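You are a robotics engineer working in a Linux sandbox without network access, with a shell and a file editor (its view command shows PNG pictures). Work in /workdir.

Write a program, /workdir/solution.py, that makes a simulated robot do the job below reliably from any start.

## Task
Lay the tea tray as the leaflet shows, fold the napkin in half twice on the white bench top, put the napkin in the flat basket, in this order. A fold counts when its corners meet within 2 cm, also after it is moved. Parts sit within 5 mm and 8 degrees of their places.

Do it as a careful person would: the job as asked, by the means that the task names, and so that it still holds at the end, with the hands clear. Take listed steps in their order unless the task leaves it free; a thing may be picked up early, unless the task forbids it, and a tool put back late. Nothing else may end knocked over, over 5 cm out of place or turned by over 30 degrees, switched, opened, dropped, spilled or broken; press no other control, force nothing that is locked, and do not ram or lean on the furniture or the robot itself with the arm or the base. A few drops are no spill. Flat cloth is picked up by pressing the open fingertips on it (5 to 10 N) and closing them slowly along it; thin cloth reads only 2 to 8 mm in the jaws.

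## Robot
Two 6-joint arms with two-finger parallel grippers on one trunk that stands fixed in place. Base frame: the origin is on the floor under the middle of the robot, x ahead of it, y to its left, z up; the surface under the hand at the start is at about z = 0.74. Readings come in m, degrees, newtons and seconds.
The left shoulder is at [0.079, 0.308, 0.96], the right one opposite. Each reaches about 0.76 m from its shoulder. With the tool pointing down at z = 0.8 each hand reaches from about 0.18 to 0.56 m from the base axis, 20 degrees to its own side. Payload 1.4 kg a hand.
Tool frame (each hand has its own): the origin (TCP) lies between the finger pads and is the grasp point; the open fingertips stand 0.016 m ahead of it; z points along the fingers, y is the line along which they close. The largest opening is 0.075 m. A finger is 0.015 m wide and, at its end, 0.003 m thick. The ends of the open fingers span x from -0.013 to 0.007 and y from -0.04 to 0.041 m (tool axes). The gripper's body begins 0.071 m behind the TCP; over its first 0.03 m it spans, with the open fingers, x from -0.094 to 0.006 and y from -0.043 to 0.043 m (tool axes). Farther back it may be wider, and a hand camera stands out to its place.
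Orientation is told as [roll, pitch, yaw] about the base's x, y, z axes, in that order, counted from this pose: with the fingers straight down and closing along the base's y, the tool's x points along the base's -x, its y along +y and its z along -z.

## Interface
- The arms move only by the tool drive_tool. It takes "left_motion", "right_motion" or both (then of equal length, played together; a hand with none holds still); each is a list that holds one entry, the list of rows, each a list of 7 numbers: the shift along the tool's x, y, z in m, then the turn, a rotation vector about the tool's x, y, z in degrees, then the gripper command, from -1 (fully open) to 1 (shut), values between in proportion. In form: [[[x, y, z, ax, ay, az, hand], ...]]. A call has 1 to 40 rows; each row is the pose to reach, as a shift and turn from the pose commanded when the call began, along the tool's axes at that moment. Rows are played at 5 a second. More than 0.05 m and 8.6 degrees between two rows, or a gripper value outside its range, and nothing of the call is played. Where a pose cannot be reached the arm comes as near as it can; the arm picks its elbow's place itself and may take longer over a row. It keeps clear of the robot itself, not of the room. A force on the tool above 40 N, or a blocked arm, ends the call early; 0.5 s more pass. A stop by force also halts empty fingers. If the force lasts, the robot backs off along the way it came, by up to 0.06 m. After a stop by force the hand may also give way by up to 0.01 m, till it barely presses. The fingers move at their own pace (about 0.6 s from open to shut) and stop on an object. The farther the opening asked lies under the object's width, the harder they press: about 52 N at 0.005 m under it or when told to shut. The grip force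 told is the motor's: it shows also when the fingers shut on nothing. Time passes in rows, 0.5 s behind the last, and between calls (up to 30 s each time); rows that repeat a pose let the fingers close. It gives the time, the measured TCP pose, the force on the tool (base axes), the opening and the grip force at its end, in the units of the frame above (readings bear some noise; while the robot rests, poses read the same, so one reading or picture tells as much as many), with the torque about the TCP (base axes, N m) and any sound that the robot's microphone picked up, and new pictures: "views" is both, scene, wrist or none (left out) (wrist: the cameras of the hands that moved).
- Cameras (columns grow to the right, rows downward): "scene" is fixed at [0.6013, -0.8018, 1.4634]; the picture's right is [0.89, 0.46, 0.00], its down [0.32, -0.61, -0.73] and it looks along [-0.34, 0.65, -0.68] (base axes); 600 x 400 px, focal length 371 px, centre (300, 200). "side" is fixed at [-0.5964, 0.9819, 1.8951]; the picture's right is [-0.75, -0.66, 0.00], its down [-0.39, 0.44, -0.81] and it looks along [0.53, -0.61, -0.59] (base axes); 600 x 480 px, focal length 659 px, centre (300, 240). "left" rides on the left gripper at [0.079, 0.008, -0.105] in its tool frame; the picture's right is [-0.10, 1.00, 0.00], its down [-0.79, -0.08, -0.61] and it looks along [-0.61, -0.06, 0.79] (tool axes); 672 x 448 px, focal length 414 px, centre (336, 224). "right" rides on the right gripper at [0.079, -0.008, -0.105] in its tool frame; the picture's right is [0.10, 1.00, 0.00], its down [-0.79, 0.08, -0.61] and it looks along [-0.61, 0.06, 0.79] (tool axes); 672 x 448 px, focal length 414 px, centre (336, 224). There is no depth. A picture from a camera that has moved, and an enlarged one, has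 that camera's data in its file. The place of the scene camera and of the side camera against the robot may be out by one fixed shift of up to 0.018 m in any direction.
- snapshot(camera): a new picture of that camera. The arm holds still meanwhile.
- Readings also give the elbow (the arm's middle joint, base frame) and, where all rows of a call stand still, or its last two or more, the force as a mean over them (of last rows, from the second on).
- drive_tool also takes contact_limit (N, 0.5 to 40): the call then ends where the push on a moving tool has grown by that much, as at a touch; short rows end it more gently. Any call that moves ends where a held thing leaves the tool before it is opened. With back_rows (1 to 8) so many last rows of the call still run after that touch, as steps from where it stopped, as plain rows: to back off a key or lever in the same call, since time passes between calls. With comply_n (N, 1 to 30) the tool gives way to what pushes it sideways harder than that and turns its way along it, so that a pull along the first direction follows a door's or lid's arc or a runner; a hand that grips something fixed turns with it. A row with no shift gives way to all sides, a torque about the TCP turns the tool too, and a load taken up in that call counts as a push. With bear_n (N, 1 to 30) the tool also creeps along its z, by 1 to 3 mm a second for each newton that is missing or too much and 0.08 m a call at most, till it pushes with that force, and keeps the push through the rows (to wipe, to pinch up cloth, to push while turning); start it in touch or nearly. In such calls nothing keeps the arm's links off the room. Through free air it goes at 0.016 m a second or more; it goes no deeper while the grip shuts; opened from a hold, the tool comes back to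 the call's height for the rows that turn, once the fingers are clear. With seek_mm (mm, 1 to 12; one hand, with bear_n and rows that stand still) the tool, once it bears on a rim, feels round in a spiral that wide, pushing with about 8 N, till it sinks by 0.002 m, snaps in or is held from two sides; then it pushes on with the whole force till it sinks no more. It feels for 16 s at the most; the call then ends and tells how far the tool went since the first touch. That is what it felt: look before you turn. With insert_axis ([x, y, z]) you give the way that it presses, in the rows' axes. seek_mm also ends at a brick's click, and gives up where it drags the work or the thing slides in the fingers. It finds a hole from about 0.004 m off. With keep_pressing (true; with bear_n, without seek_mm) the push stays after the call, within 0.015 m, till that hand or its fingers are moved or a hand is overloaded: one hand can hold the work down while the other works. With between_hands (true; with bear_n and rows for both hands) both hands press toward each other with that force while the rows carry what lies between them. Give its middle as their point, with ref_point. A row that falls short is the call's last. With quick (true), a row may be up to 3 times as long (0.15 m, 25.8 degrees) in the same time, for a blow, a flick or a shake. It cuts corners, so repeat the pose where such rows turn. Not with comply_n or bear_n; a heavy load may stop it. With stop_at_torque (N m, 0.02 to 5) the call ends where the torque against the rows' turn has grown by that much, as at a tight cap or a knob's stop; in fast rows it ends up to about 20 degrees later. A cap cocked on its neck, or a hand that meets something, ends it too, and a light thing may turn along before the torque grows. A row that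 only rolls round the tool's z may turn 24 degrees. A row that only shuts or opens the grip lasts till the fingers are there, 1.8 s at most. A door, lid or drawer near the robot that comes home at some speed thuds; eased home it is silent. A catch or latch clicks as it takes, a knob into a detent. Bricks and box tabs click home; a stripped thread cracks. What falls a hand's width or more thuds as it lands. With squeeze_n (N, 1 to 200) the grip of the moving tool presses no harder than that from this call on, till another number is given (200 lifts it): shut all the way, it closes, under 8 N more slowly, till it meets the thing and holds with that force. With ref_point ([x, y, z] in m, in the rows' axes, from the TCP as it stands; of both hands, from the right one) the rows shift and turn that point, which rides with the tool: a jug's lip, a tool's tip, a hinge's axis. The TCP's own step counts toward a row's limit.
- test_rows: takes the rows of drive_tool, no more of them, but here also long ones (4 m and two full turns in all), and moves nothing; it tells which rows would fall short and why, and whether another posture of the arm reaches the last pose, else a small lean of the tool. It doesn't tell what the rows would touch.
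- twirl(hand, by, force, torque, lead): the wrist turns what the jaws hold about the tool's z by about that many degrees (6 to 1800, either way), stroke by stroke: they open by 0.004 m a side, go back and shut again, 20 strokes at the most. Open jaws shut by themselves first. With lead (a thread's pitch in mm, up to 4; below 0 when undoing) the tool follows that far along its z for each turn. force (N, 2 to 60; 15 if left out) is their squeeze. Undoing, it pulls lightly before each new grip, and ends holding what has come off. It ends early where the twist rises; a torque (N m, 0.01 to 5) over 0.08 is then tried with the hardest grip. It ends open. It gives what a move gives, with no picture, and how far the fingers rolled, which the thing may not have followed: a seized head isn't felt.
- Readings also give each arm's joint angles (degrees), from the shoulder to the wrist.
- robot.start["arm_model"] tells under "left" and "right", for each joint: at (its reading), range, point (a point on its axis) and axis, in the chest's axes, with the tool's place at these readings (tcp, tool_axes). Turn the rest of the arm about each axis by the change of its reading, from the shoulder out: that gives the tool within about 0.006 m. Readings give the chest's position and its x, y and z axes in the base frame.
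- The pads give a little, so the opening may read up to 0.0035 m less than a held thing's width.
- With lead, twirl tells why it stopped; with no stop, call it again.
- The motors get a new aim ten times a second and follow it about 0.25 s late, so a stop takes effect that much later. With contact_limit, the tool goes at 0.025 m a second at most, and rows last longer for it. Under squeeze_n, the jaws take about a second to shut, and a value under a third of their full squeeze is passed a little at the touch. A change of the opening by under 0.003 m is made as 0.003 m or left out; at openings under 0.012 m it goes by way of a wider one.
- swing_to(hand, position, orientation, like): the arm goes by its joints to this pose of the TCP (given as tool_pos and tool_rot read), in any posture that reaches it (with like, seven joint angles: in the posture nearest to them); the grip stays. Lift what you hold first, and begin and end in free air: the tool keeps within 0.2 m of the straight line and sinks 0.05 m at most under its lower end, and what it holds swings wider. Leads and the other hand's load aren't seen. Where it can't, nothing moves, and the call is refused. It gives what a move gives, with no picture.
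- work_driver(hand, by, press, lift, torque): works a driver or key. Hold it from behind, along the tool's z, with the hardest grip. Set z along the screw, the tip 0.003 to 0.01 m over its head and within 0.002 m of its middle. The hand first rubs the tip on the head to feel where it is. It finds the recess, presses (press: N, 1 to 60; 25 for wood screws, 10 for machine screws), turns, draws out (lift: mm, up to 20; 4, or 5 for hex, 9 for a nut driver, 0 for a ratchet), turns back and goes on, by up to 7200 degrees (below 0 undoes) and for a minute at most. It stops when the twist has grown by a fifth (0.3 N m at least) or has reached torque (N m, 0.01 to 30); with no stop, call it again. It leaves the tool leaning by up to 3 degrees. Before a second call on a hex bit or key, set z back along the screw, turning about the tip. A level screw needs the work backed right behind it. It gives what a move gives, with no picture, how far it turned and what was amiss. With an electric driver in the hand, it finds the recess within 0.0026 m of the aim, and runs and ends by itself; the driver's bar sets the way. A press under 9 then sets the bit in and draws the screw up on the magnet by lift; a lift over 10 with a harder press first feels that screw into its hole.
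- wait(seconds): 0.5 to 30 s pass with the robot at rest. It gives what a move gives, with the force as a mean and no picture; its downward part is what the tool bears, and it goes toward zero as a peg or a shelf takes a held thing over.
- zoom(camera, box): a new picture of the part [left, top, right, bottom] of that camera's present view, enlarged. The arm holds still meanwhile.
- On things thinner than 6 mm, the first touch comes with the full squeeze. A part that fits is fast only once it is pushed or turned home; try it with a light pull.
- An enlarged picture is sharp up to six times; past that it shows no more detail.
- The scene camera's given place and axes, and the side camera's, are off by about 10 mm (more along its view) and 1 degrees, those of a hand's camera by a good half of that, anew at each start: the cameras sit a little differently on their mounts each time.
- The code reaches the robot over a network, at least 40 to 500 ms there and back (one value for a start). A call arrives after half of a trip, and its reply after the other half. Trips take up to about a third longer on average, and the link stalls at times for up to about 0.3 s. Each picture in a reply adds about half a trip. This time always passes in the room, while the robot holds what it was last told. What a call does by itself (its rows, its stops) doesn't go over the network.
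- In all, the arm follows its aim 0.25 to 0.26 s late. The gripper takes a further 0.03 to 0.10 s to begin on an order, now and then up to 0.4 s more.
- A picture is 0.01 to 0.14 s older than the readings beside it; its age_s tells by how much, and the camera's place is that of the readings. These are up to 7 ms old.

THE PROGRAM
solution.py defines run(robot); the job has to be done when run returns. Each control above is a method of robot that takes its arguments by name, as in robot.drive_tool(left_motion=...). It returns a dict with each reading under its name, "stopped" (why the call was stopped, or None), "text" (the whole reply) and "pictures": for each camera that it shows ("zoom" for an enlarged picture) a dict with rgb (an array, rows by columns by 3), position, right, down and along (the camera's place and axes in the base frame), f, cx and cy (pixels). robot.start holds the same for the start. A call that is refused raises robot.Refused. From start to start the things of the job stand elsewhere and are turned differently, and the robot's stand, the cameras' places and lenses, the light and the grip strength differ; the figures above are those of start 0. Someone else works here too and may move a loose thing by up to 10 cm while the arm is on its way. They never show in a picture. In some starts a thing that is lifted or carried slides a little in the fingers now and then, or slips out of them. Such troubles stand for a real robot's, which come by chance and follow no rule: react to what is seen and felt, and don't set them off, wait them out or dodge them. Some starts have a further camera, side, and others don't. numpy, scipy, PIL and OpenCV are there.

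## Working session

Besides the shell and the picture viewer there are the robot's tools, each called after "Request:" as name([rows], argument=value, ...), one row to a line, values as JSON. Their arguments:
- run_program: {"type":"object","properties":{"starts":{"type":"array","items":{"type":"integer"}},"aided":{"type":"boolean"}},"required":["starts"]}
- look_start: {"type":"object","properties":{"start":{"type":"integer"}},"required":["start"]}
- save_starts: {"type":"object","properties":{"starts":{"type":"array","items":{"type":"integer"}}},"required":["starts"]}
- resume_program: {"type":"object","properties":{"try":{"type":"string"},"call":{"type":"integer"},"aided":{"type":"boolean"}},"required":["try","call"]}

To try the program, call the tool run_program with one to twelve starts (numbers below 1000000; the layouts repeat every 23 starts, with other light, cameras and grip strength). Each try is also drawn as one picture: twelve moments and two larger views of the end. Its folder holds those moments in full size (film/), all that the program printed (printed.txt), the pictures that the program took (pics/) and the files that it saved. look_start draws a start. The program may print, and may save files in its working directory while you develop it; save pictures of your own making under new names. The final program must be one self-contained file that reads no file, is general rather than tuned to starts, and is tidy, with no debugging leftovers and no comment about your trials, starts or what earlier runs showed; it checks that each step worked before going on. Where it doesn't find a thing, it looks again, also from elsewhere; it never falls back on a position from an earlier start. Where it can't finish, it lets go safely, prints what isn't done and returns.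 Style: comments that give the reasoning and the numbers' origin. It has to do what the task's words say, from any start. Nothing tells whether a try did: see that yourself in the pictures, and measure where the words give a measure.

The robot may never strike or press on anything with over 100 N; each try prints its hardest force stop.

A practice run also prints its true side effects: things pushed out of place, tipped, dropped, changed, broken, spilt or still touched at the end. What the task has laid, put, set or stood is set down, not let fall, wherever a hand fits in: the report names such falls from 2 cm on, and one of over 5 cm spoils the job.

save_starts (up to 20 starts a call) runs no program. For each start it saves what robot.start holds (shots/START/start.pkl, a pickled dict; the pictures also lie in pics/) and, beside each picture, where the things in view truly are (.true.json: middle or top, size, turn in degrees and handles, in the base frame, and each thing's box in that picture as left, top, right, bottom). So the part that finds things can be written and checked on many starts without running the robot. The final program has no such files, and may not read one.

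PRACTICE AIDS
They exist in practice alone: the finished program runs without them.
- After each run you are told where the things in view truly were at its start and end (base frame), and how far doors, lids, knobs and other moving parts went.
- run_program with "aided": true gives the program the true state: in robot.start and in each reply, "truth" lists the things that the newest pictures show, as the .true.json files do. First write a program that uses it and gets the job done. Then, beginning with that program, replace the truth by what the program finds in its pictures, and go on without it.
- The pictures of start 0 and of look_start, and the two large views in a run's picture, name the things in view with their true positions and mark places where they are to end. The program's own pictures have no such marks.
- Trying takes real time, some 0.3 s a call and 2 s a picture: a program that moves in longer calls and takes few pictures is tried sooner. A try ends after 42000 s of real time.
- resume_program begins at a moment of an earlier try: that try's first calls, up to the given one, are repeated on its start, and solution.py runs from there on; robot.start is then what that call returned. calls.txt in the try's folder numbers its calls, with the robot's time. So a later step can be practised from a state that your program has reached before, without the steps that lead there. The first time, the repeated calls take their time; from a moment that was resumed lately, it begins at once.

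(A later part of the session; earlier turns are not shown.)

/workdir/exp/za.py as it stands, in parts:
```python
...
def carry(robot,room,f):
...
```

```bash
cd /workdir && python3 seq.py 4 0.6 037/108,104,8/packet 037/108,104,8/packetA 037/108,104,8/held 037/108,104,8/heldA 2>&1 | tail -3; cat seq.py | head -30; cat exp/tools.py; cat exp/grip.py
```

```text
import sys
from dev_util import *
# seq.py cols scale tag run:start,...  all pictures of a tag ; optional slice a:b
cols=int(sys.argv[1]); sc=float(sys.argv[2]); ims=[];lab=[]
for spec in sys.argv[3:]:
    run,starts,tag,*sl=spec.split('/')
    for s in starts.split(','):
        L=loadlog(f'{run}_start{s}'); es=[e for e in L['log'] if e['r'].get('pictures') and e['tag']==tag]
        if sl: es=[es[int(i)] for i in sl[0].split(',') if -len(es)<=int(i)<len(es)]
        for e in es:
            im=pic(e)['rgb']
            if e['args'].get('camera') in('left','right'): im=im[::-1,::-1]
            ims.append(cv2.resize(im,(int(672*sc),int(448*sc)),interpolation=cv2.INTER_AREA)); lab.append(f"{s} {e['n']} {e['args'].get('camera','')[:1]}")
sheet(ims,cols,'v/a.png',lab)
def state(robot,label,way=0.):
    C=nap(robot); t=[t for t in robot.last['truth'] if t['name']=='napkin'][0]
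    trace(label,*[np.round((C[i]-C[0])@about_z(way)*1e3).astype(int) for i in (3,2,1)],'max %d top %d open %.2f'%(cdist(C,C).max()*1e3,(t['top_z']-BENCH)*1e3,t['lies_open']),(C[0]*1e3).round()); return C
def picture(robot,tag,at,arm=None):
    robot.tag=tag
    if arm: robot.snapshot(camera=arm.side)
    else: shot(robot,at,50)
    robot.tag=''
def jaws(room,before,after,first,last,**k):
    """change the opening in step with a move"""
    n=max(2,int(abs(last-first)/.008)+1); ts=np.linspace(0,1,n+1); k0=0
    at=lambda t:[Grip(a.arm,*(x+t*(y-x) for x,y in zip(a[1:],b[1:]))) for a,b in zip(before,after)]
    for _ in range(4):
        gs=first+ts[k0+1:]*(last-first)
        if move_pinches(room,[at(t) for t in ts[k0:]],count=1,gaps={g.arm:gs for g in before},**k): break
        trace('halt',LOG[0].last['stopped'][:30]); k0=int(np.clip(round((before[0].arm.gap-first)/(last-first)*n),0,n-1))
    return after
def shut(room,g,gap,to):
    jaws(room,[g],[to],gap,.012); move_pinches(room,[[to],[to]],count=1,gaps={g.arm:0},squeeze_n=30); move_pinches(room,[[to],[to]],count=2,squeeze_n=200)
def hover(room,g,gap):
    if not room.go(g.arm,g.posture(),gap): raise Trouble('no way to hover')
def touch(room,g,gap):
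    """the level at which this hand's lower fingertip reads on the bench; g is the open hand with that tip 2 mm up"""
    up=g.shifted(.04*UP); hover(room,up,gap); near=g.shifted(.008*UP); move(room,[[up],[near]],.012); room.body.settle([g.arm],.001,3)
    move(room,[[near],[g.shifted(-.008*UP)],[g.shifted(-.008*UP)]],.004); level=g.arm.tips()[2]-g.tips[2]+.002; trace('touch',g.arm.side,'%.1f'%(level*1e3),g.arm.force[2]); return level
def wedge(room,out,inn,gap,back):
    level=touch(room,out,gap); low=[g.shifted((level-.0035)*UP) for g in (out,inn)]; move(room,[[out.shifted(-.008*UP)],[low[0]],[low[1]]],.006); rep('wedged',low[1:])
    to=inn.shifted(level*UP-back*flat(inn.way)); shut(room,low[1],gap,to); return to,level
def strip_now(robot):
    C=nap(robot); u=unit(at_height(C[[0,3]].mean(0)-C[[1,2]].mean(0),0)); v=np.cross(u,UP); return Strip(at_height(C.mean(0)-.075*v,BENCH),heading(v))
def tell(robot,s,label):
    """corners in the strip's frame: u from the right end, v from the nose"""
    C=nap(robot); L=(C-s.at(-.152,-.073,0))@np.c_[flat(s.way+np.pi/2),flat(s.way),UP]*1e3
    trace(label,*[f'{k}'+str(L[i].round().astype(int).tolist()).replace(' ','') for k,i in (('bR',1),('tR',2),('bL',0),('tL',3))],*['%.1f'%(a.gap*1e3) for a in ROOM[0].body.arms]); return C
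ROOM=[None]
def guarded(body):
    def run(robot):
        robot,room,n=setup(robot); ROOM[0]=room
        try: body(robot,room,n)
        except Trouble as e:
            import traceback; trace('GAVE UP',e,[f.name+str(f.lineno) for f in traceback.extract_tb(e.__traceback__)])
        except Exception:
            import traceback; trace(traceback.format_exc()); print('CRASH')
        finally: save_room(robot,room)
    return run
def tube_grip(room,out,op,gap):
    """out: open hand beside the crease, op: over it; lower tip 3 mm up"""
    B=room.body; lv=touch(room,out.shifted(-.001*UP),gap); out,op=out.shifted(lv*UP),op.shifted(lv*UP)
    move(room,[[out.shifted(-.01*UP)],[out.shifted(.022*UP)],[op.shifted(.022*UP)],[op]],.008); B.settle([op.arm],.001,3)
    g=op.shifted(-gap/2*np.sin(op.lean)*UP); shut(room,op,gap,g); return g,lv
def centre_fold(robot,room,st,strip):
    C0=nap(robot); ps=pinch_up(room,st[0],.055); C=nap(robot); v=unit(C0[3]-C0[0])
    trace('draw',[int(round((C[i]-C0[i])@v*1e3*s)) for i,s in((0,1),(3,-1),(1,1),(2,-1))])
    st=floored(room,st); move(room,[ps]+st[1:5],.014); move(room,[st[4]]*2,count=6)
    move(room,st[4:-1],.012); low=[g._replace(tips=at_height(g.tips,room.floor[g.arm]+.007)) for g in st[-2]]; move(room,[st[-2],low],.004)
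    wide=jaws(room,low,[g.opened(-.04) for g in low],.005,.04); move(room,[wide,raised(wide,.05)],.01)
class Grip(namedtuple('Grip', 'arm tips way lean tilt spin')):
    """way: compass direction; lean: fingers toward way; tilt: fingers to the left of it; spin about the fingers, +-90 deg closes along way"""
    @property
    def axes(self):
        return about_z(self.way) @ turn([0, -self.lean, 0]) @ turn([self.tilt, 0, 0]) @ FINGERS_DOWN @ about_z(self.spin)
    @property
    def upper(self):
        return about_z(self.way) @ turn([0, -self.lean, 0])[:, 0]
    def shifted(self, by):
        return self._replace(tips=self.tips + by)
    def opened(self, gap):
        """the lower (rear) fingertip stays"""
        return self.shifted(gap / 2 * self.upper)
    def backed(self, by):
        return self.shifted(-by * self.axes[:, 2])
    def posture(self, seed=None):
        axes = self.axes
        return self.arm.solve(self.tips - FINGERTIP * axes[:, 2], axes, seed)
    def reached(self, seed=None):
        """leans outward as far as reach demands"""
        across = flat(self.arm.bearing(self.tips)[0] - np.pi / 2)
        for lean in rad(np.arange(0, 25, 2)):
            axes = turn(lean * across) @ self.axes
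            q = self.arm.solve(self.tips - FINGERTIP * axes[:, 2], axes, seed)
            if q is not None and q[2] > rad(33): return q
        return self.posture(seed)
def grip(arm, tips, way, lean, tilt, spin):
    return Grip(arm, tips, way, *rad([lean, tilt, spin]))
def move_pinches(room, stages, step=0.015, gaps=None, count=None, **options):
    tracks = {g.arm: [g.arm.goal] for g in stages[0]}
    for before, after in zip(stages, stages[1:]):
        rows = count or 1 + int(max(max(np.linalg.norm(b.tips - a.tips) / step, np.linalg.norm(turn_of(b.axes @ a.axes.T)) / rad(6)) for a, b in zip(before, after)))
        for (a, b), t in product(zip(before, after), np.arange(1, rows + 1) / rows):
            tracks[a.arm].append(Grip(a.arm, *(x + t * (y - x) for x, y in zip(a[1:], b[1:]))).reached(tracks[a.arm][-1]))
            if tracks[a.arm][-1] is None:
                raise Trouble(f'the {a.arm.side} arm does not reach that far')
    return room.body.play({arm: track[1:] for arm, track in tracks.items()}, gaps, cloth=True, **options)
def rep(s,ps): trace(s,*[x for p in ps for x in (p.arm.side[0],((p.arm.tips()-p.tips)@about_z(p.way)*1e3).round(1),p.arm.force[2],p.arm.gap)])
WHY=[]
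def plan(room, styles, least=.008):
    """styles: for each arm a list of (cost, stations); a station is (gap, grips to choose from)"""
    gauges={a:room.gauge(a,alone=True) for a in room.body.arms}; memo={}
    def fit(gap,g):
        key=(g.arm,gap,*np.round(np.r_[g.tips,g[2:]],4))
        if key not in memo:
            q=g.posture(); memo[key]=q is not None and q[2]>rad(36) and abs(q[5])<rad(112) and gauges[g.arm](q,gap)>.003 and (g,arm_balls(g.arm,q,gap))
        return memo[key]
    def track(stations):
        found=[]
        for k,(gap,options) in enumerate(stations):
            found.append(next(filter(None,(fit(gap,g) for g in options)),None))
            if not found[-1]: WHY.append((options[0].arm.side[0],k)); return None
        return found
    ways=[]
    for style in styles:
        ways.append(list(islice(((c,t) for c,st in sorted(style,key=lambda o:o[0]) for t in [track(st)] if t),8)))
        if not ways[-1]: return None
    best,low=None,np.inf
    for choice in sorted(product(*ways),key=lambda ch:sum(c for c,_ in ch)):
        cost=sum(c for c,_ in choice)
        if cost>low: break
        stages=list(zip(*(t for _,t in choice))); space=min(between(s[0][1],s[1][1]) for s in stages) if len(choice)>1 else 1
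        if space>least and cost+2500*max(0,.02-space)<low: best,low=[[g for g,_ in s] for s in stages],cost+2500*max(0,.02-space); plan.space=space
    if not best: WHY.append(('both',0))
    return best
class Strip(namedtuple('Strip','middle way')):
    """way: from the crease to the hems; along: to the left of it"""
    def at(self,along,across,z): return at_height(self.middle+along*flat(self.way+np.pi/2)+across*flat(self.way),BENCH+z)
LAY=[(.205,.145),(.195,.127),(.11,.121),(.07,.10),(.035,.07),(.012,.035),(0,.01)]
def first_fold(room,napkin,strip):
    def style(arm,tilt,spin):
        def station(s,across,z,gap=0.): return gap,[grip(arm,s.at(.122*arm.sign,across,z),s.way,lean,tilt,spin) for lean in ((0,12,-12,24,-24,34) if z>.04 else (0,))]
        over=Strip(strip.at(0,LAY[0][0]-.055,0),strip.way); half=Strip((over.middle+napkin.middle)/2,(strip.way+napkin.way)/2)
        return abs(tilt)+20*(spin*arm.sign<0),[station(napkin,0,.001,.055),station(napkin,0,.07,.055),station(napkin,0,.145),station(half,0,.145)]+[station(strip,a-.055,z) for a,z in LAY]+[station(strip,-.077,.007,.04)]
    return plan(room,[[style(a,-t*np.sign(s),s) for t in range(-8,41,8) for s in (90,-90)] for a in room.body.arms])
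class Flap(namedtuple('Flap','corner way mirror')):
    """u runs along the crease from the end that is lifted, v from the crease toward the hems (way); mirror 1: u is left of v. mm, degrees"""
    def at(self,u,v,z): return at_height(self.corner+(u*self.mirror*flat(self.way+np.pi/2)+v*flat(self.way))/1e3,BENCH+z/1e3)
    def grip(self,arm,u,v,z,way,lean,tilt,spin): m=self.mirror; return grip(arm,self.at(u,v,z),self.way+m*rad(way),lean,m*tilt,m*spin)
    @property
    def u(self): return self.mirror*flat(self.way+np.pi/2)
    @property
    def v(self): return flat(self.way)
def flap_of(strip,m=1): return Flap(strip.at(-.152*m,-.073,0),strip.way,m)
FLIP_A=[(90,42,100,-25,50,0),(125,22,100,-8,55,-10),(175,18,92,0,55,-30),(220,16,66,0,52,-55),(255,16,42,0,48,-75),(283,16,24,0,45,-90)]
FLIP_B=[(62,122,55,40),(115,126,92,25),(172,128,92,10),(219,128,65,0),(254,128,38,0),(282,128,16,0)]
def second_fold(room,f,fin=(70,62,96),bite=(30,118,14)):
    A,B=room.body.arms[::f.mirror]
    def tube(way,tilt,last):
        low=f.grip(A,19,11,3,way,20,-tilt,90); op=low.shifted(.007*UP)
        st=[(.04,[op.shifted(-.02*f.v)]),(.04,[op]),(0.,[f.grip(A,28,20,45,way-10,35,-tilt*.8,65)]),(0.,[f.grip(A,50,45,80,-25,45,-10,35)])]+[(0.,[f.grip(A,*fin,w,l,0,0) for w,l in((-45,45),(-45,55),(-30,45))])]*3
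        st+=[(0.,[f.grip(A,u,v,z,w,l+d,last*-s/90,s) for d in (0,-10)]) for u,v,z,w,l,s in FLIP_A]
        return abs(way)+tilt/2+abs(last)/2,st+[(.03,[st[-1][1][0].opened(.03).shifted(-.03*f.v+.006*UP)])]
    def hem(way,lean,spin,tilt):
        g=f.grip(B,*bite,way,lean,0,spin); out=g.shifted(-.04*f.u+.015*UP)
        st=[(.064,[out.shifted(.05*UP-.02*f.u)])]*5+[(.064,[out]),(.064,[g])]
        st+=[(0.,[f.grip(B,u,v,z,90,l+d,-tilt,spin) for d in (0,10,20,30,38) if l+d<50]) for u,v,z,l in FLIP_B]
        return abs(way-90)/2+abs(lean-40)+abs(spin-140)/2+abs(tilt)/2,st+[(.04,[x.shifted(.02*f.u+.015*f.v) for x in st[-1][1]])]
    st=plan(room,[[tube(w,t,l) for w in(0,-15) for t in (12,25,35) for l in (0,-12,12)],[hem(w,l,s,t) for w in (90,70) for l in (40,28) for s in (140,120) for t in (0,12,24)]])
    return st
def free_room(room,middle,ang,half,near):
    t=np.linspace(-1,1,25); P=np.vstack([np.c_[t,0*t+s][:,::w] for s in(-1,1) for w in(-1,1)])*half@about_z(ang)[:2,:2].T+middle[:2]; P=np.insert(P,2,BENCH,axis=1)
    gaps=[(abs(m.local(P)[:,:2])-h).max(axis=1).min() for m,h in((room.tray,TRAY_HALF),(room.basket,BASKET_HALF))]
    gaps+=[cdist(P[:,:2],p.at(p.kind.shape.skin[::5])[:,:2]).min() for p in room.parts]
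    return min(*gaps,P[:,0].min()-near+.015)
def strips(room,napkin):
    out=[]
    for x,y,way in product(np.arange(.40,.50,.015),np.arange(-.16,.11,.015),rad([0,-8,-16,-24,-32,8,16])):
        s=Strip(np.array([x,y,BENCH]),way); free=min(free_room(room,s.middle,way,np.array([.08,.152]),0),free_room(room,s.at(0,.1,0),way,np.array([.05,.152]),0)+.01)
        if free>.008: out.append((abs(x-.435)+.5*abs(y+.02+.12*-way)+.1*abs(way+.12)+2*max(0,.035-free),s))
    return [s for _,s in sorted(out,key=lambda o:o[0])]
```

View /workdir/v/a.png

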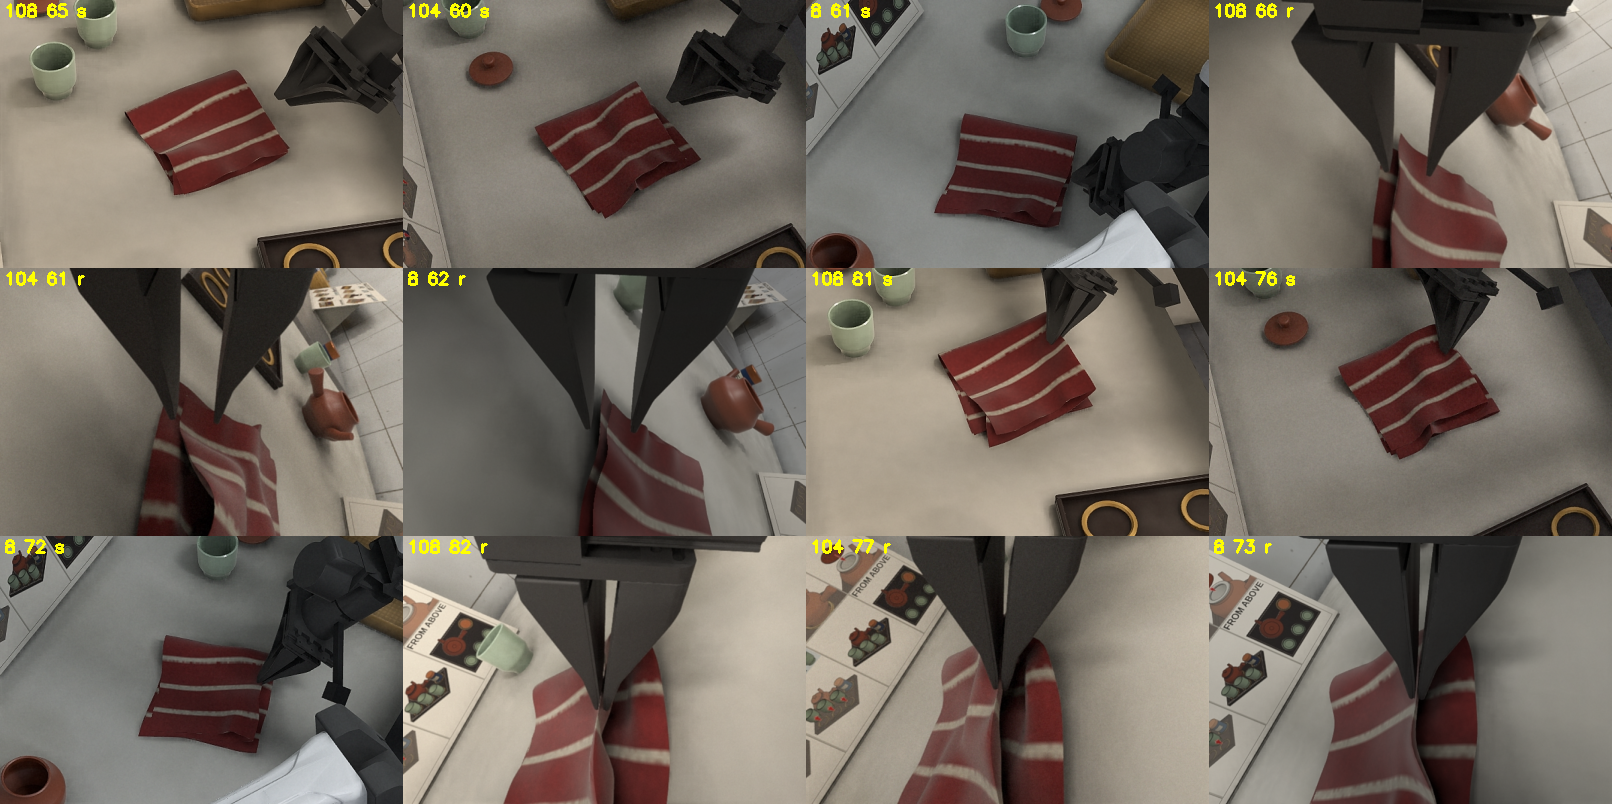

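```bash
cd /workdir && head -12 runs/037_start100/trace.txt | cut -c1-200; echo; head -12 runs/037_start2/trace.txt | cut -c1-200; echo; head -8 runs/037_start108/trace.txt | cut -c1-200; cat exp/fold.py | sed -n 1,75p
```

```text
2 FIRST [0.435,-0.025,0.74] 0.4188790204786391 0
10 press l [-1.3,-0.2,1.] 8.1 0.0551 r [0.,1.6,1.] 8.5 0.0549
12 shut l [-1.5,-0.1,1.2] 8.9 0.002 r [-3.,1.4,0.8] 9.2 0.0
15 up [0.002, 0.0]
21 F1 [290,257,1] [148,39,1] [74,141,17] [96,155,20] 16.0 16.0
21 moved plan
21 SECOND 0 [0.294,0.24,0.74] A [20,12,-90] [55,0,0] [45,0,-85] B [45,0,-130] [25,0,-100] [45,0,-90] sp 21
22 Traceback (most recent call last):
  File "solution.py", line 2222, in run
    try: body(robot,room,n)
         ~~~~^^^^^^^^^^^^^^
  File "solution.py", line 2350, in run

2 FIRST [0.435,0.02,0.74] 0.5585053606381855 0
10 press l [0.9,-0.6,1.] 8.1 0.0549 r [-1.1,-1.2,1.] 8.9 0.0549
12 shut l [-4.,-0.2,0.5] 9.4 0.0 r [-1.6,-1.1,0.8] 8.4 0.0018
15 up [0.0, 0.0018]
21 F1 [231,150,1] [233,146,1] [64,32,1] [80,264,1] 15.6 15.9
21 SECOND 0 [0.334,0.017,0.74] A [20,12,-90] [55,0,0] [45,0,-85] B [45,0,-130] [35,0,-100] [55,0,-90] sp 18
28 touch right 1.6 9.7
32 empty
40 touch right -1.9 4.5
47 empty
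49 GAVE UP empty ['run2222', 'run2350', 'fold22291']

2 FIRST [0.42,-0.07,0.74] 0.2792526803190927 40
11 press l [-0.5,-0.9,1.] 9.0 0.0549 r [-1.1,-0.,1.] 10.2 0.0549
13 shut l [-1.5,-0.7,0.7] 9.0 0.0019 r [-3.5,-1.,0.4] 12.6 0.0019
15 up [0.0019, 0.0018]
21 F1 [304,151,2] [302,145,1] [0,149,1] [2,147,2] 16.3 16.2
21 SECOND 0 [0.312,0.056,0.74] A [20,-10,-90] [55,0,40] [45,0,-85] B [35,0,-130] [35,0,-100] [55,0,-90] sp 11
28 touch right 2.3 6.6
36 fin [300,150,2] [299,143,1] [9,163,35] [14,157,38] 75.0 2.1
def rep(s,ps): trace(s,*[x for p in ps for x in (p.arm.side[0],int(round(np.degrees(p.tilt))),((p.arm.tips()-p.tips)@np.c_[np.cross(p.inward,UP),p.inward,UP]*1e3).round(1),'roll %.1f'%np.degrees(np.arcsin(p.arm.pose()[1][:,1]@UP*np.sign(p.arm.pose()[1][:,1]@p.inward))),p.arm.force[2],p.arm.gap)])
def raised(ps,by): return [p.shifted(by*UP) for p in ps]
def move(room,stages,*a,**k):
    if not move_pinches(room,stages,*a,**k): trace('stopped',LOG[0].last['stopped']); raise Trouble('stopped')
    return stages[-1]
def descend(room,ps):
    room.body.settle([p.arm for p in ps],.001,3); move(room,[raised(ps,.012),raised(ps,-.004)],.004)
def approach(room,ps,gap,down=True):
    B=room.body; up=raised(ps,.05)
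    if len(ps)==1: room.park(B.other(ps[0].arm))
    order=sorted(up,key=lambda p:-room.gauge(p.arm)(p.posture(),gap))
    if len(ps)>1 and room.gauge(order[0].arm)(order[0].posture(),gap)<.015: room.park(order[1].arm)
    for p in order:
        if not room.go(p.arm,p.posture(),gap): raise Trouble('no way to hover')
    move(room,[up,raised(ps,.012)],.012)
    if down: descend(room,ps)
def bear(room,ps,force,pushes=None):
    """press; the goal's height follows the reading"""
    pushes=pushes or {p.arm:0. for p in ps}
    for k in range(4):
        if k and all(abs(p.arm.force[2]-force)<2 for p in ps): break
        level=[p._replace(tips=at_height(p.tips,p.arm.tips()[2]-.001)) for p in ps]
        more={p.arm:float(np.clip(pushes[p.arm]+force-p.arm.force[2],0,20)) for p in ps}
        n=4+int(max(abs(more[a]-pushes[a]) for a in more)>6)
        drags={p.arm:p.arm.drag for p in ps}
        for p in level: p.arm.goal=p.posture(p.arm.goal)
        move(room,[level,level],count=n,pushes={a:np.r_[np.linspace(pushes[a],more[a],n-1)[1:],more[a],more[a]] for a in more},squeeze_n=200)
        ps,pushes=level,more
    return [p._replace(tips=at_height(p.tips,p.arm.tips()[2]-.001)) for p in ps],pushes
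def ease_off(room,ps,pushes):
    move(room,[ps,ps],count=3,pushes={a:v*np.array([.66,.33,0]) for a,v in pushes.items()},squeeze_n=200)
    room.floor={**getattr(room,'floor',{}),**{p.arm:p.arm.tips()[2]-.001 for p in ps}}
    return move(room,[ps,raised(ps,.012)],.004)
def nip(room,ps,force,squeeze=30):
    for _ in range(3):
        ps,pushes=bear(room,ps,force); rep('press',ps)
        if move_pinches(room,[ps,ps],count=1,gaps={p.arm:0 for p in ps},pushes=pushes,squeeze_n=squeeze) and move_pinches(room,[ps,ps],count=3,pushes=pushes,squeeze_n=200): break
        for p in ps: p.arm.jaws=max(p.arm.gap,0)
        rep('halt',ps)
    rep('shut',ps); ps=ease_off(room,ps,pushes); trace('up',[p.arm.gap for p in ps]); return ps
def pinch_up(room,ps,gap,force=10,squeeze=30):
    approach(room,ps,gap); return nip(room,ps,force,squeeze)
def plough(room,ps,gap,force=9,style='step',step=.0022,most=10,share=1.):
    """ps: tips midway between the open fingers"""
    ps=[p._replace(roll=np.arcsin(step/gap)) for p in ps]; approach(room,ps,gap); ps,pushes=bear(room,ps,force); rep('press',ps); start=ps
    def at(g):
        roll=min(np.arcsin(step/max(g,.008)),rad(most))
        return [p._replace(roll=roll,tips=p.tips+share*(gap-g)/2*p.inward+(g*np.sin(roll)-step)/2*UP) for p in start]
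    if style=='step':
        now=gap
        for _ in range(4):
            gs=np.linspace(now,.013,max(2,int((now-.013)/.004)+1))
            if now<.016 or move_pinches(room,[at(g) for g in gs],count=1,gaps={p.arm:np.r_[gs[1:]] for p in ps},pushes=pushes): break
            now=max(p.arm.gap for p in ps); rep('halt',ps); pushes=bear(room,at(now),force)[1]
        rep('13',at(.013)); nap(LOG[0],'ploughed')
        move(room,[at(.013),at(.004)],count=1,gaps={p.arm:0 for p in ps},pushes=pushes,squeeze_n=30)
    else:
        gs=np.r_[np.linspace(gap,.004,4),.004,.004]
        move(room,[at(g) for g in gs],count=1,gaps={p.arm:[gap,0,0,0,0] for p in ps},pushes=pushes,squeeze_n=30)
    ps=at(.004); rep('shut',ps); ps=ease_off(room,ps,pushes); trace('up',[p.arm.gap for p in ps]); return ps

FREE=(0,12,-12,24,-24,34,-34)
def plan(room,marks,half,gap,limit=113):
    """marks: (middle with height, angle, rolls); constant tilts"""
    arms=room.body.arms; G={a:room.gauge(a,alone=True) for a in arms}; memo={}
    def way(a,tilt,side):
        if (a,tilt,side) not in memo:
            found=[]; last=0
            for k,(mid,ang,rolls) in enumerate(marks):
                for roll in sorted(rolls,key=lambda r:abs(r-rolls[0])+abs(r-last)*.5):
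                    p=Pinch(a,mid+a.sign*half*flat(ang+np.pi/2),ang-side*np.pi/2,side,rad(tilt),rad(roll)); q=p.posture()
                    if q is not None and q[2]>rad(38) and abs(q[5])<rad(limit) and G[a](q,gap if k==0 else 0.)>.003: found.append((p,arm_balls(a,q,gap if k==0 else .03))); last=roll; break
                else: found=None; break
            memo[a,tilt,side]=found
        return memo[a,tilt,side]
```

View /workdir/runs/037_start100/film.png

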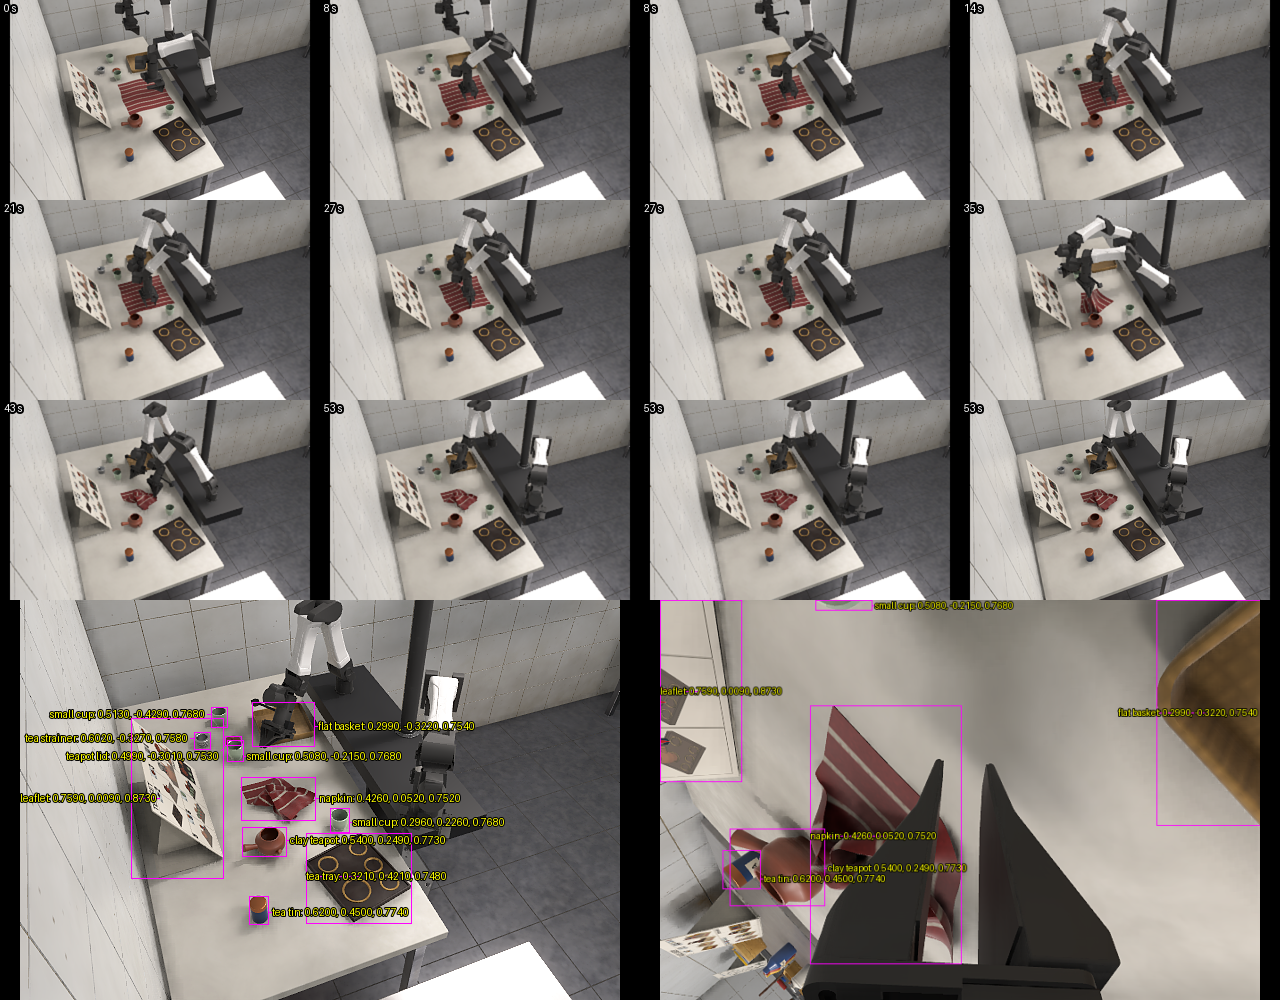

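```bash
cd /workdir && python3 seq.py 4 0.6 037/109,101,103,111/apex 037/109,101,103,111/down 037/109,101,103,111/lowB 037/109,101,103,111/packet
```

```text
(no output)
```

View /workdir/v/a.png

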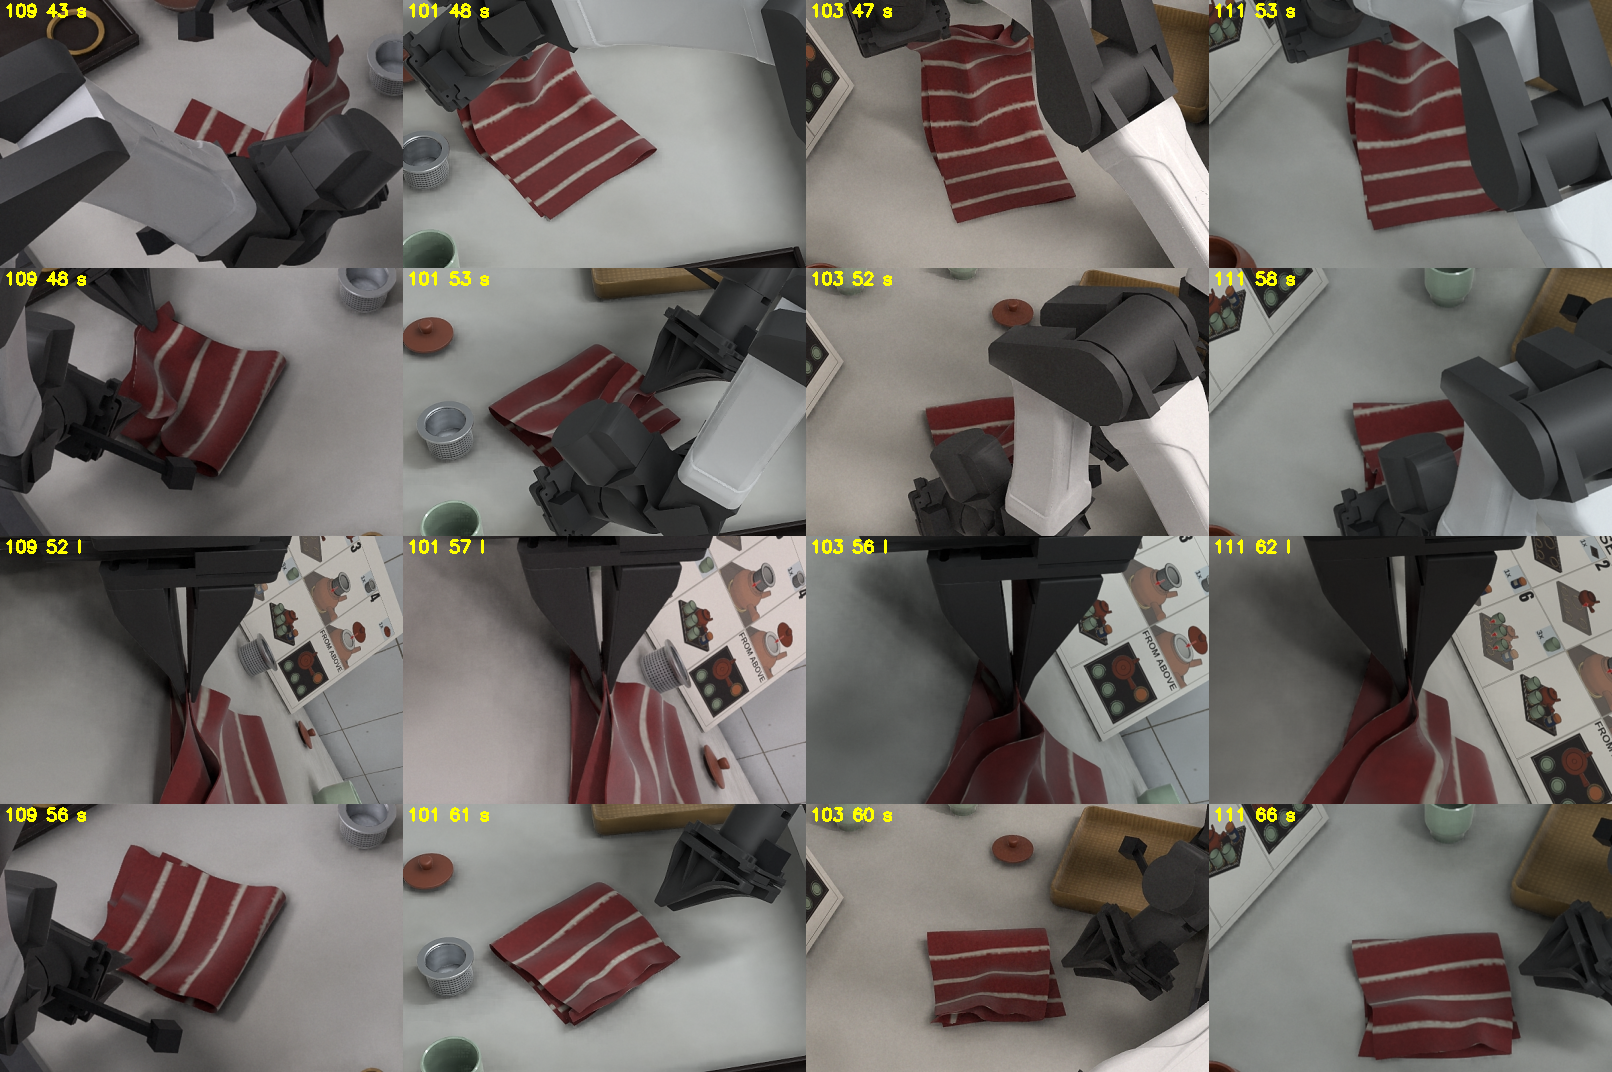

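```bash
cd /workdir
cat src/10_geometry.py src/20_arm.py src/25_body.py src/30_view.py
```

```text
import re
from collections import namedtuple
from contextlib import suppress
from copy import copy
from functools import cached_property, partial
from itertools import chain, islice, product

import cv2
import numpy as np
from scipy.optimize import least_squares
from scipy.spatial import cKDTree
from scipy.spatial.distance import cdist
from scipy.spatial.transform import Rotation

BENCH = 0.74
UP = np.array([0.0, 0.0, 1.0])
FINGERS_DOWN = np.diag([-1.0, 1.0, -1.0])
rad = np.radians


class Trouble(Exception):
    """A step did not work; the caller may look again and retry."""


def turn(vector):
    """Rotation matrix of a rotation vector."""
    return cv2.Rodrigues(np.asarray(vector, float))[0]


def turn_of(matrix):
    """Rotation vector of a rotation matrix."""
    return Rotation.from_matrix(matrix).as_rotvec()


def about_z(angle):
    return turn([0.0, 0.0, angle])


def hand_axes(yaw, tilt):
    """Tool axes with level jaws, the fingers leaning by tilt toward the compass direction yaw."""
    return about_z(yaw) @ turn([0.0, -tilt, 0.0]) @ FINGERS_DOWN


def wrapped(angle):
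    return (angle + np.pi) % (2 * np.pi) - np.pi


def heading(vector):
    return np.arctan2(vector[1], vector[0])


def flat(angle):
    return np.array([np.cos(angle), np.sin(angle), 0.0])


def unit(vector):
    return vector / np.linalg.norm(vector, axis=-1, keepdims=True)


def at_height(point, z):
    return np.array([point[0], point[1], z])


def apart(a, b):
    """Distance of two points as seen from above."""
    return float(np.hypot(a[0] - b[0], a[1] - b[1]))


def squared_up(matrix):
    u, _, v = np.linalg.svd(matrix)
    return u @ v


# ---------------------------------------------------------------- the arms

JOINTS = [0, 1, 3, 4, 5, 6]  # the third of the seven readings is not a joint
FULL_GAP = 0.075
FINGERTIP = 0.016  # ahead of the TCP
# Nominal place and rotation vector of each hand camera in its tool frame.
MOUNTS = {'left': ([0.0792, 0.0079, -0.1054], [-0.4969, -0.5473, 1.6017]),
          'right': ([0.0794, -0.0078, -0.1045], [-0.5336, -0.4839, 1.4153])}
# How far each joint trails its command when it slides (friction over stiffness).
FRICTION = rad([0.24, 0.65, 0.55, 0.42, 0.40, 0.40])
# The joints' stiffness in N m per radian, from how far the arm gives under a known push.
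STIFFNESS = np.array([80.0, 80.0, 80.0, 10.0, 10.0, 10.0])
# How far each joint gives beyond its reading, per metre of lever to the hand's weight.
GIVE = np.array([0.0, 0.02, 0.0, 0.18, 0.2, 0.0])
# The elbow is straight at 14 degrees. Near that the arm can no longer correct its reach, and
# the joints' friction reads as a force large enough to stop it; so it stays well bent if it can.
LEAST_ELBOW, EASY_ELBOW = rad(22), rad(44)


class Arm:
    """Kinematics, calibration and state of one arm.

    Joint angles are always the motors' readings. Poses are true ones: the
    wrist sits some degrees off its readings and the whole arm a few
    centimetres off its place, which `offset` and `shift` make good.
    """

    def __init__(self, start, side):
        model, chest = start['arm_model'][side], np.array(start['chest position'])
        self.side, self.sign = side, 1 if side == 'left' else -1
        self.model_at = rad(model['at'])[JOINTS]
        self.low, self.high = rad(model['range'])[JOINTS].T + rad([[2.5], [-2.5]])
        self.low[2] = LEAST_ELBOW
        self.points = np.array(model['point'])[JOINTS] + chest
        self.axes = unit(np.array(model['axis'])[JOINTS])
        self.tcp = np.array(model['tcp']) + chest
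        self.tool_axes = squared_up(np.array(model['tool_axes']).T)
        self.offset, self.shift = np.zeros(6), np.zeros(3)
        self.mount, self.mount_axes = np.array(MOUNTS[side][0]), turn(MOUNTS[side][1])
        self.q = self.model_at.copy()
        self.read(start)
        self.jaws = self.gap            # the opening last asked for
        self.goal = self.q.copy()       # where the joints were last meant to go
        self.drag = np.zeros(6)         # the command's lead over that, against friction
        self.sag = np.zeros(6)          # and against load, learnt from the readings
        self.aim = self.chain(self.q)[:2]
        self.load = self.held = None    # the part in the fingers, and its pose in the tool frame
        self.way_back = None          # the move that would return it
        self.white = np.full(3, 150, np.float32)  # the bench as this hand's camera last saw it

    def chain(self, q):
        """Tool place and axes, and each joint's point and axis, of the ideal arm."""
        axes, place = np.eye(3), np.zeros(3)
        points, directions = np.empty((6, 3)), np.empty((6, 3))
        for i in range(6):
            point = self.points[i]
            points[i], directions[i] = axes @ point + place, axes @ self.axes[i]
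            step = turn(self.axes[i] * (q[i] - self.model_at[i]))
            place, axes = place + axes @ (point - step @ point), axes @ step
        return axes @ self.tcp + place, axes @ self.tool_axes, points, directions

    def unchain(self, place, axes, seed, low, high):
        """Joint angles of the ideal arm for a pose, and how far they miss it."""
        q, miss = np.clip(seed, low, high), np.inf
        for _ in range(40):
            p, r, points, directions = self.chain(q)
            error = np.r_[place - p, 0.2 * turn_of(axes @ r.T)]
            before, miss = miss, np.linalg.norm(error)
            if miss < 3e-5 or abs(before - miss) < 2e-3 * miss:
                break
            jacobian = np.vstack([np.cross(directions, p - points).T, 0.2 * directions.T])
            step = np.linalg.solve(jacobian.T @ jacobian + 1e-5 * np.eye(6), jacobian.T @ error)
            q = np.clip(q + step * min(1.0, 0.5 / (abs(step).max() + 1e-9)), low, high)
        return q, miss

    def joints_read_at(self, place, axes):
        """Joint readings behind a pose reading, which is finer than they are."""
        return self.unchain(place, axes, self.q, self.low - 0.08, self.high + 0.08)[0]

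    def read(self, reply):
        self.q = rad(reply[self.side + '_joint angles'])[JOINTS]
        axes = Rotation.from_euler('xyz', reply[self.side + '_tool_rot'], degrees=True).as_matrix()
        self.q = self.joints_read_at(np.array(reply[self.side + '_tool_pos']), axes @ FINGERS_DOWN)
        self.gap = reply[self.side + '_finger_gap']
        self.force = np.array(reply[self.side + '_force'])

    def give(self, q):
        place, axes, points, directions = self.chain(q)
        lever = place - 0.1 * axes[:, 2] - points
        return GIVE * (directions[:, 1] * lever[:, 0] - directions[:, 0] * lever[:, 1])

    def true_chain(self, q):
        place, axes, points, _ = self.chain(q + self.offset + self.give(q + self.offset))
        return place + self.shift, axes, points + self.shift

    def pose(self, q=None):
        return self.true_chain(self.q if q is None else q)[:2]

    def bearing(self, place):
        """Compass direction and distance of a place from the shoulder's upright axis."""
        way = place - self.shift - self.points[0]
        return heading(way), np.hypot(way[0], way[1])

    def solve(self, place, axes, seed=None):
        """Joint readings that put the tool truly at this pose, or None."""
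        if seed is None:
            azimuth = self.bearing(place)[0]
            twist = wrapped(heading(axes[:, 1]) - np.pi / 2 - azimuth)
            seed = np.array([-self.sign * azimuth, 0.6, 1.4, 0.9, np.pi / 2, self.sign * twist])
        q, miss = self.unchain(place - self.shift, axes, seed + self.offset,
                               self.low + self.offset, self.high + self.offset)
        return q - self.offset - self.give(q - self.give(q)) if miss < 3e-4 else None

    def tips(self):
        place, axes = self.pose()
        return place + FINGERTIP * axes[:, 2]

    def lead_per_newton(self, q):
        """The command's lead that presses the fingertips straight down.

        A command that merely lies below the bench would also tip the hand, for the joints give unequally.
        """
        place, axes, points, directions = self.chain(q + self.offset)
        return -np.cross(directions, place + FINGERTIP * axes[:, 2] - points)[:, 2] / STIFFNESS

    def rows(self, track, gaps, pushes):
        """drive_tool rows for a track of joint angles, led ahead by friction, sag and the push."""
        place, axes = self.aim
        rows = []
        for q, gap, push in zip(track, gaps, pushes):
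            self.drag = np.clip(self.drag + 6 * (q - self.goal), -FRICTION, FRICTION)
            self.goal = q
            lead = self.drag + self.sag + push * self.lead_per_newton(q)
            self.aim = self.chain(np.clip(q + lead, self.low - 0.035, self.high + 0.035))[:2]
            rows.append([*(axes.T @ (self.aim[0] - place)), *np.degrees(turn_of(axes.T @ self.aim[1])),
                         np.clip(1 - 2 * gap / FULL_GAP, -1, 1)])
        self.jaws = gaps[-1]
        return [[[float(value) for value in row] for row in rows]]

    def learn_miss(self):
        """Lead the next command by what the last one missed; a joint that must turn back crosses its friction."""
        miss = self.goal - self.q
        back = (miss * self.drag < 0) & (abs(miss) > rad(0.12))
        self.drag[back] = 0.5 * FRICTION[back] * np.sign(miss[back])
        self.sag = np.clip(self.sag + 0.9 * miss, -rad(4), rad(4))


class Body:
    """Moves the arms and takes their pictures."""

    def __init__(self, robot):
        self.robot = robot
        self.left, self.right = self.arms = Arm(robot.start, 'left'), Arm(robot.start, 'right')

    def other(self, arm):
        return self.right if arm is self.left else self.left

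    def take(self, reply):
        for arm in self.arms:
            arm.read(reply)
        return reply

    def play(self, tracks, gaps=None, pushes=None, cloth=False, **options):
        """Play joint tracks ({arm: rows}) of equal length; gaps and pushes give each arm's opening and downward push.

        Limp cloth can set off the robot's slip stop while it is still held, so with `cloth` the move goes on after that.
        """
        count, first = len(next(iter(tracks.values()))), 0
        plans = {arm: (track, np.broadcast_to((gaps or {}).get(arm, arm.jaws), count),
                       np.broadcast_to((pushes or {}).get(arm, 0.0), count)) for arm, track in tracks.items()}
        while first < count:
            motions = {arm.side + '_motion': arm.rows(*(column[first:first + 40] for column in plan))
                       for arm, plan in plans.items()}
            reply = self.take(self.robot.drive_tool(**motions, **options))
            slip = cloth and re.search(r'row (\d+).*left the tool', reply['stopped'] or '')
            first += int(slip[1]) if slip else 40
            if slip:
                for arm in tracks:
                    arm.goal, arm.aim = arm.q.copy(), arm.chain(arm.q)[:2]
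                first = min(first, count - 1)
            elif reply['stopped'] or 'out of reach' in reply['text']:
                for arm in tracks:
                    self.lose_aim(arm)
                return False
        return True

    @staticmethod
    def lose_aim(arm):
        """After a stop the robot's command lies about where the arm is."""
        arm.goal, arm.drag, arm.sag = arm.q.copy(), np.zeros(6), np.zeros(6)
        arm.aim = arm.chain(arm.q)[:2]

    def renew_aim(self, arm):
        """In free air, command the present pose outright, so that the command is known again."""
        place, axes = arm.chain(arm.q)[:2]
        angles = Rotation.from_matrix(axes @ FINGERS_DOWN).as_euler('xyz', degrees=True)
        self.lose_aim(arm)
        try:
            self.take(self.robot.swing_to(hand=arm.side, position=place.tolist(), orientation=angles.tolist(),
                                          like=np.insert(np.degrees(arm.q), 2, 0.0).tolist()))
        except self.robot.Refused:
            pass

    def settle(self, arms, within=0.001, tries=4):
        """Nudge the command till the readings are at the goal."""
        for _ in range(tries):
            off = [arm for arm in arms if np.linalg.norm(arm.pose()[0] - arm.pose(arm.goal)[0]) > within]
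            if not off:
                break
            for arm in off:
                arm.learn_miss()
            self.play({arm: [arm.goal] for arm in off})

    def look(self, arm):
        picture = self.robot.snapshot(camera=arm.side)['pictures'][arm.side]
        return View(picture, arm)


def filled(corners, step):
    """Joint postures with more put between them, so that no joint turns by over `step` at once."""
    return [corners[0]] + [q for a, b in zip(corners, corners[1:])
                           for q in np.linspace(a, b, 2 + int(abs(b - a).max() / step))[1:]]


def paced(arm, corners, step, sweep=rad(6.5)):
    """Rows through joint postures, at most `step` metres and `sweep` apart, easing in and out."""
    fine = np.array(filled(corners, 0.1))
    poses = [arm.pose(q) for q in fine]
    lengths = [max(np.linalg.norm(b[0] - a[0]) / step, np.linalg.norm(turn_of(b[1] @ a[1].T)) / sweep, 1e-6)
               for a, b in zip(poses, poses[1:])]
    along = np.r_[0, np.cumsum(lengths)]
    count = int(np.ceil(along[-1] + 1))
    speeds = np.minimum(1, 0.5 * np.minimum(np.arange(1, count + 1), np.arange(count, 0, -1)))
    marks = np.cumsum(speeds) / speeds.sum() * along[-1]
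    return np.array([np.interp(marks, along, column) for column in fine.T]).T


def straight(arm, start, place, axes, spacing=0.015):
    """Postures along a straight line from posture `start` to a pose, or None."""
    p, r = arm.pose(start)
    swing = turn_of(axes @ r.T)
    count = int(max(np.linalg.norm(place - p) / spacing, np.linalg.norm(swing) / 0.12)) + 1
    track = [start]
    for t in np.arange(1, count + 1) / count:
        track.append(arm.solve(p + t * (place - p), turn(t * swing) @ r, track[-1]))
        if track[-1] is None:
            return None
    return track


# ---------------------------------------------------------------- pictures

class View:
    """A hand camera's picture; its pose follows the arm's calibration."""

    def __init__(self, picture, arm):
        self.rgb = np.asarray(picture['rgb'])[..., :3]
        self.f, self.centre = picture['f'], np.array([picture['cx'], picture['cy']])
        self.size = np.array(self.rgb.shape[1::-1])
        self.place = np.array(picture['position'], float)
        self.axes = squared_up(np.array([picture['right'], picture['down'], picture['along']]).T)
        self.arm, self.tints = arm, {}
        tool = self.axes @ turn(MOUNTS[arm.side][1]).T
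        self.q, self.gap = arm.joints_read_at(self.place - tool @ MOUNTS[arm.side][0], tool), arm.gap
        self.recalibrate()

    def recalibrate(self):
        place, axes = self.arm.pose(self.q)
        self.place, self.axes = place + axes @ self.arm.mount, axes @ self.arm.mount_axes

    def moved(self, place, axes):
        """The same picture, taken for one from another camera pose."""
        other = copy(self)
        other.place, other.axes, other.colour = place, axes, self.colour
        return other

    def without(self, parts):
        """The same picture with these parts, and 6 pixels round them, counted as hidden."""
        other = self.moved(self.place, self.axes)
        other.clear = self.clear.copy()
        for part in parts:
            other.clear[cv2.dilate(part.mask(self), np.ones((13, 13))) > 0] = 0
        return other

    def changed(self, change):
        return self.moved(self.place + change[:3], turn(change[3:]) @ self.axes)

    def pixels(self, points):
        local = (np.asarray(points) - self.place) @ self.axes
        return self.centre + self.f * local[..., :2] / np.maximum(local[..., 2:], 1e-3)

    def edge(self, points, ways, outward):
        """Pixels of points on edges that run along `ways`, and the edges' outward normals in the picture."""
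        pixels = self.pixels(points)
        normals = unit(self.pixels(points + 1e-4 * ways) - pixels + 1e-12)[:, ::-1] * [1, -1]
        return pixels, normals * np.sign(((self.pixels(points + 1e-4 * outward) - pixels) * normals).sum(axis=1))[:, None]

    def rays(self, pixels):
        local = (np.asarray(pixels, float) - self.centre) / self.f
        return np.concatenate([local, np.ones_like(local[..., :1])], axis=-1) @ self.axes.T

    def on_level(self, pixels, z):
        rays = self.rays(pixels)
        return self.place + rays * (z - self.place[2]) / np.minimum(rays[..., 2:], -1e-3)

    def inside(self, pixels, margin=2):
        return ((pixels > margin) & (pixels < self.size - margin)).all(axis=-1)

    @cached_property
    def clear(self):
        """1 where the picture shows the room, 0 where the camera's own gripper is in the way."""
        mask = np.ones(self.rgb.shape[:2], np.uint8)
        outlines = finger_pixels(self, self.arm.mount, self.arm.mount_axes, FINGER_SHADOW)
        for outline in outlines:
            cv2.fillPoly(mask, [np.round(outline).astype(np.int32)], 0)
        mask[int(outlines[:, 0, 1].min()) - 45:] = 0
        return cv2.erode(mask, np.ones((5, 5), np.uint8)).astype(np.float32)

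    def shows(self, pixels, margin=2):
        return self.inside(pixels, margin) & (sample(self.clear, pixels) > 0.99)

    @cached_property
    def colour(self):
        """The picture with its cast and exposure taken out: the white bench is about (1, 1, 1)."""
        rgb = self.rgb.astype(np.float32) + 2
        pixels = grid_over([2, 2], self.size, 4)
        spots = self.on_level(pixels, BENCH)
        on_bench = (spots[..., 0] > 0.2) & (spots[..., 0] < 0.85) & (abs(spots[..., 1]) < 0.75) & self.shows(pixels)
        some = sample(rgb, pixels)[on_bench]
        grey = some[(some.min(axis=1) > 0.8 * some.max(axis=1)) & (some[:, 1] > 0.45 * self.arm.white[1])]
        if len(grey) > 500:
            self.arm.white = np.median(grey[grey[:, 1] >= np.percentile(grey[:, 1], 50)], axis=0)
        return rgb / self.arm.white

    def from_above(self, image, grid, z):
        """An image of this view, redrawn on a grid of places (..., 2) at height z; 0 where unseen."""
        pixels = self.pixels(np.concatenate([grid, np.full(grid.shape[:-1] + (1,), z)], axis=-1))
        return sample(image * self.clear, pixels) * self.inside(pixels)


def grid_over(low, high, step):
    return np.stack(np.meshgrid(np.arange(low[0], high[0], step), np.arange(low[1], high[1], step),
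                                indexing='ij'), axis=-1)


def ramp(values, zero, one):
    return np.clip((values - zero) / (one - zero), 0, 1).astype(np.float32)


def sample(image, pixels):
    """Image values at sub-pixel places; the last axis is the colour, if there is one."""
    where = np.asarray(pixels, np.float32).reshape(-1, pixels.shape[-2], 2) - 0.5
    values = cv2.remap(image, where, None, cv2.INTER_LINEAR, borderMode=cv2.BORDER_REPLICATE)
    return values.reshape(pixels.shape[:-1] + image.shape[2:])


def peak_of(curves):
    """Sub-sample place and height of each row's highest point."""
    rows = np.arange(len(curves))
    best = curves[:, 1:-1].argmax(axis=1) + 1
    a, b, c = curves[rows, best - 1], curves[rows, best], curves[rows, best + 1]
    return best + np.clip(0.5 * (a - c) / np.minimum(a - 2 * b + c, -1e-9), -0.5, 0.5), b


def across(pixels, normals, reach):
    """Half-pixel steps along the normals, and the places that they lead to."""
    steps = np.arange(-reach, reach + 0.25, 0.5)
    return steps, pixels[:, None] + normals[:, None] * steps[:, None]
```

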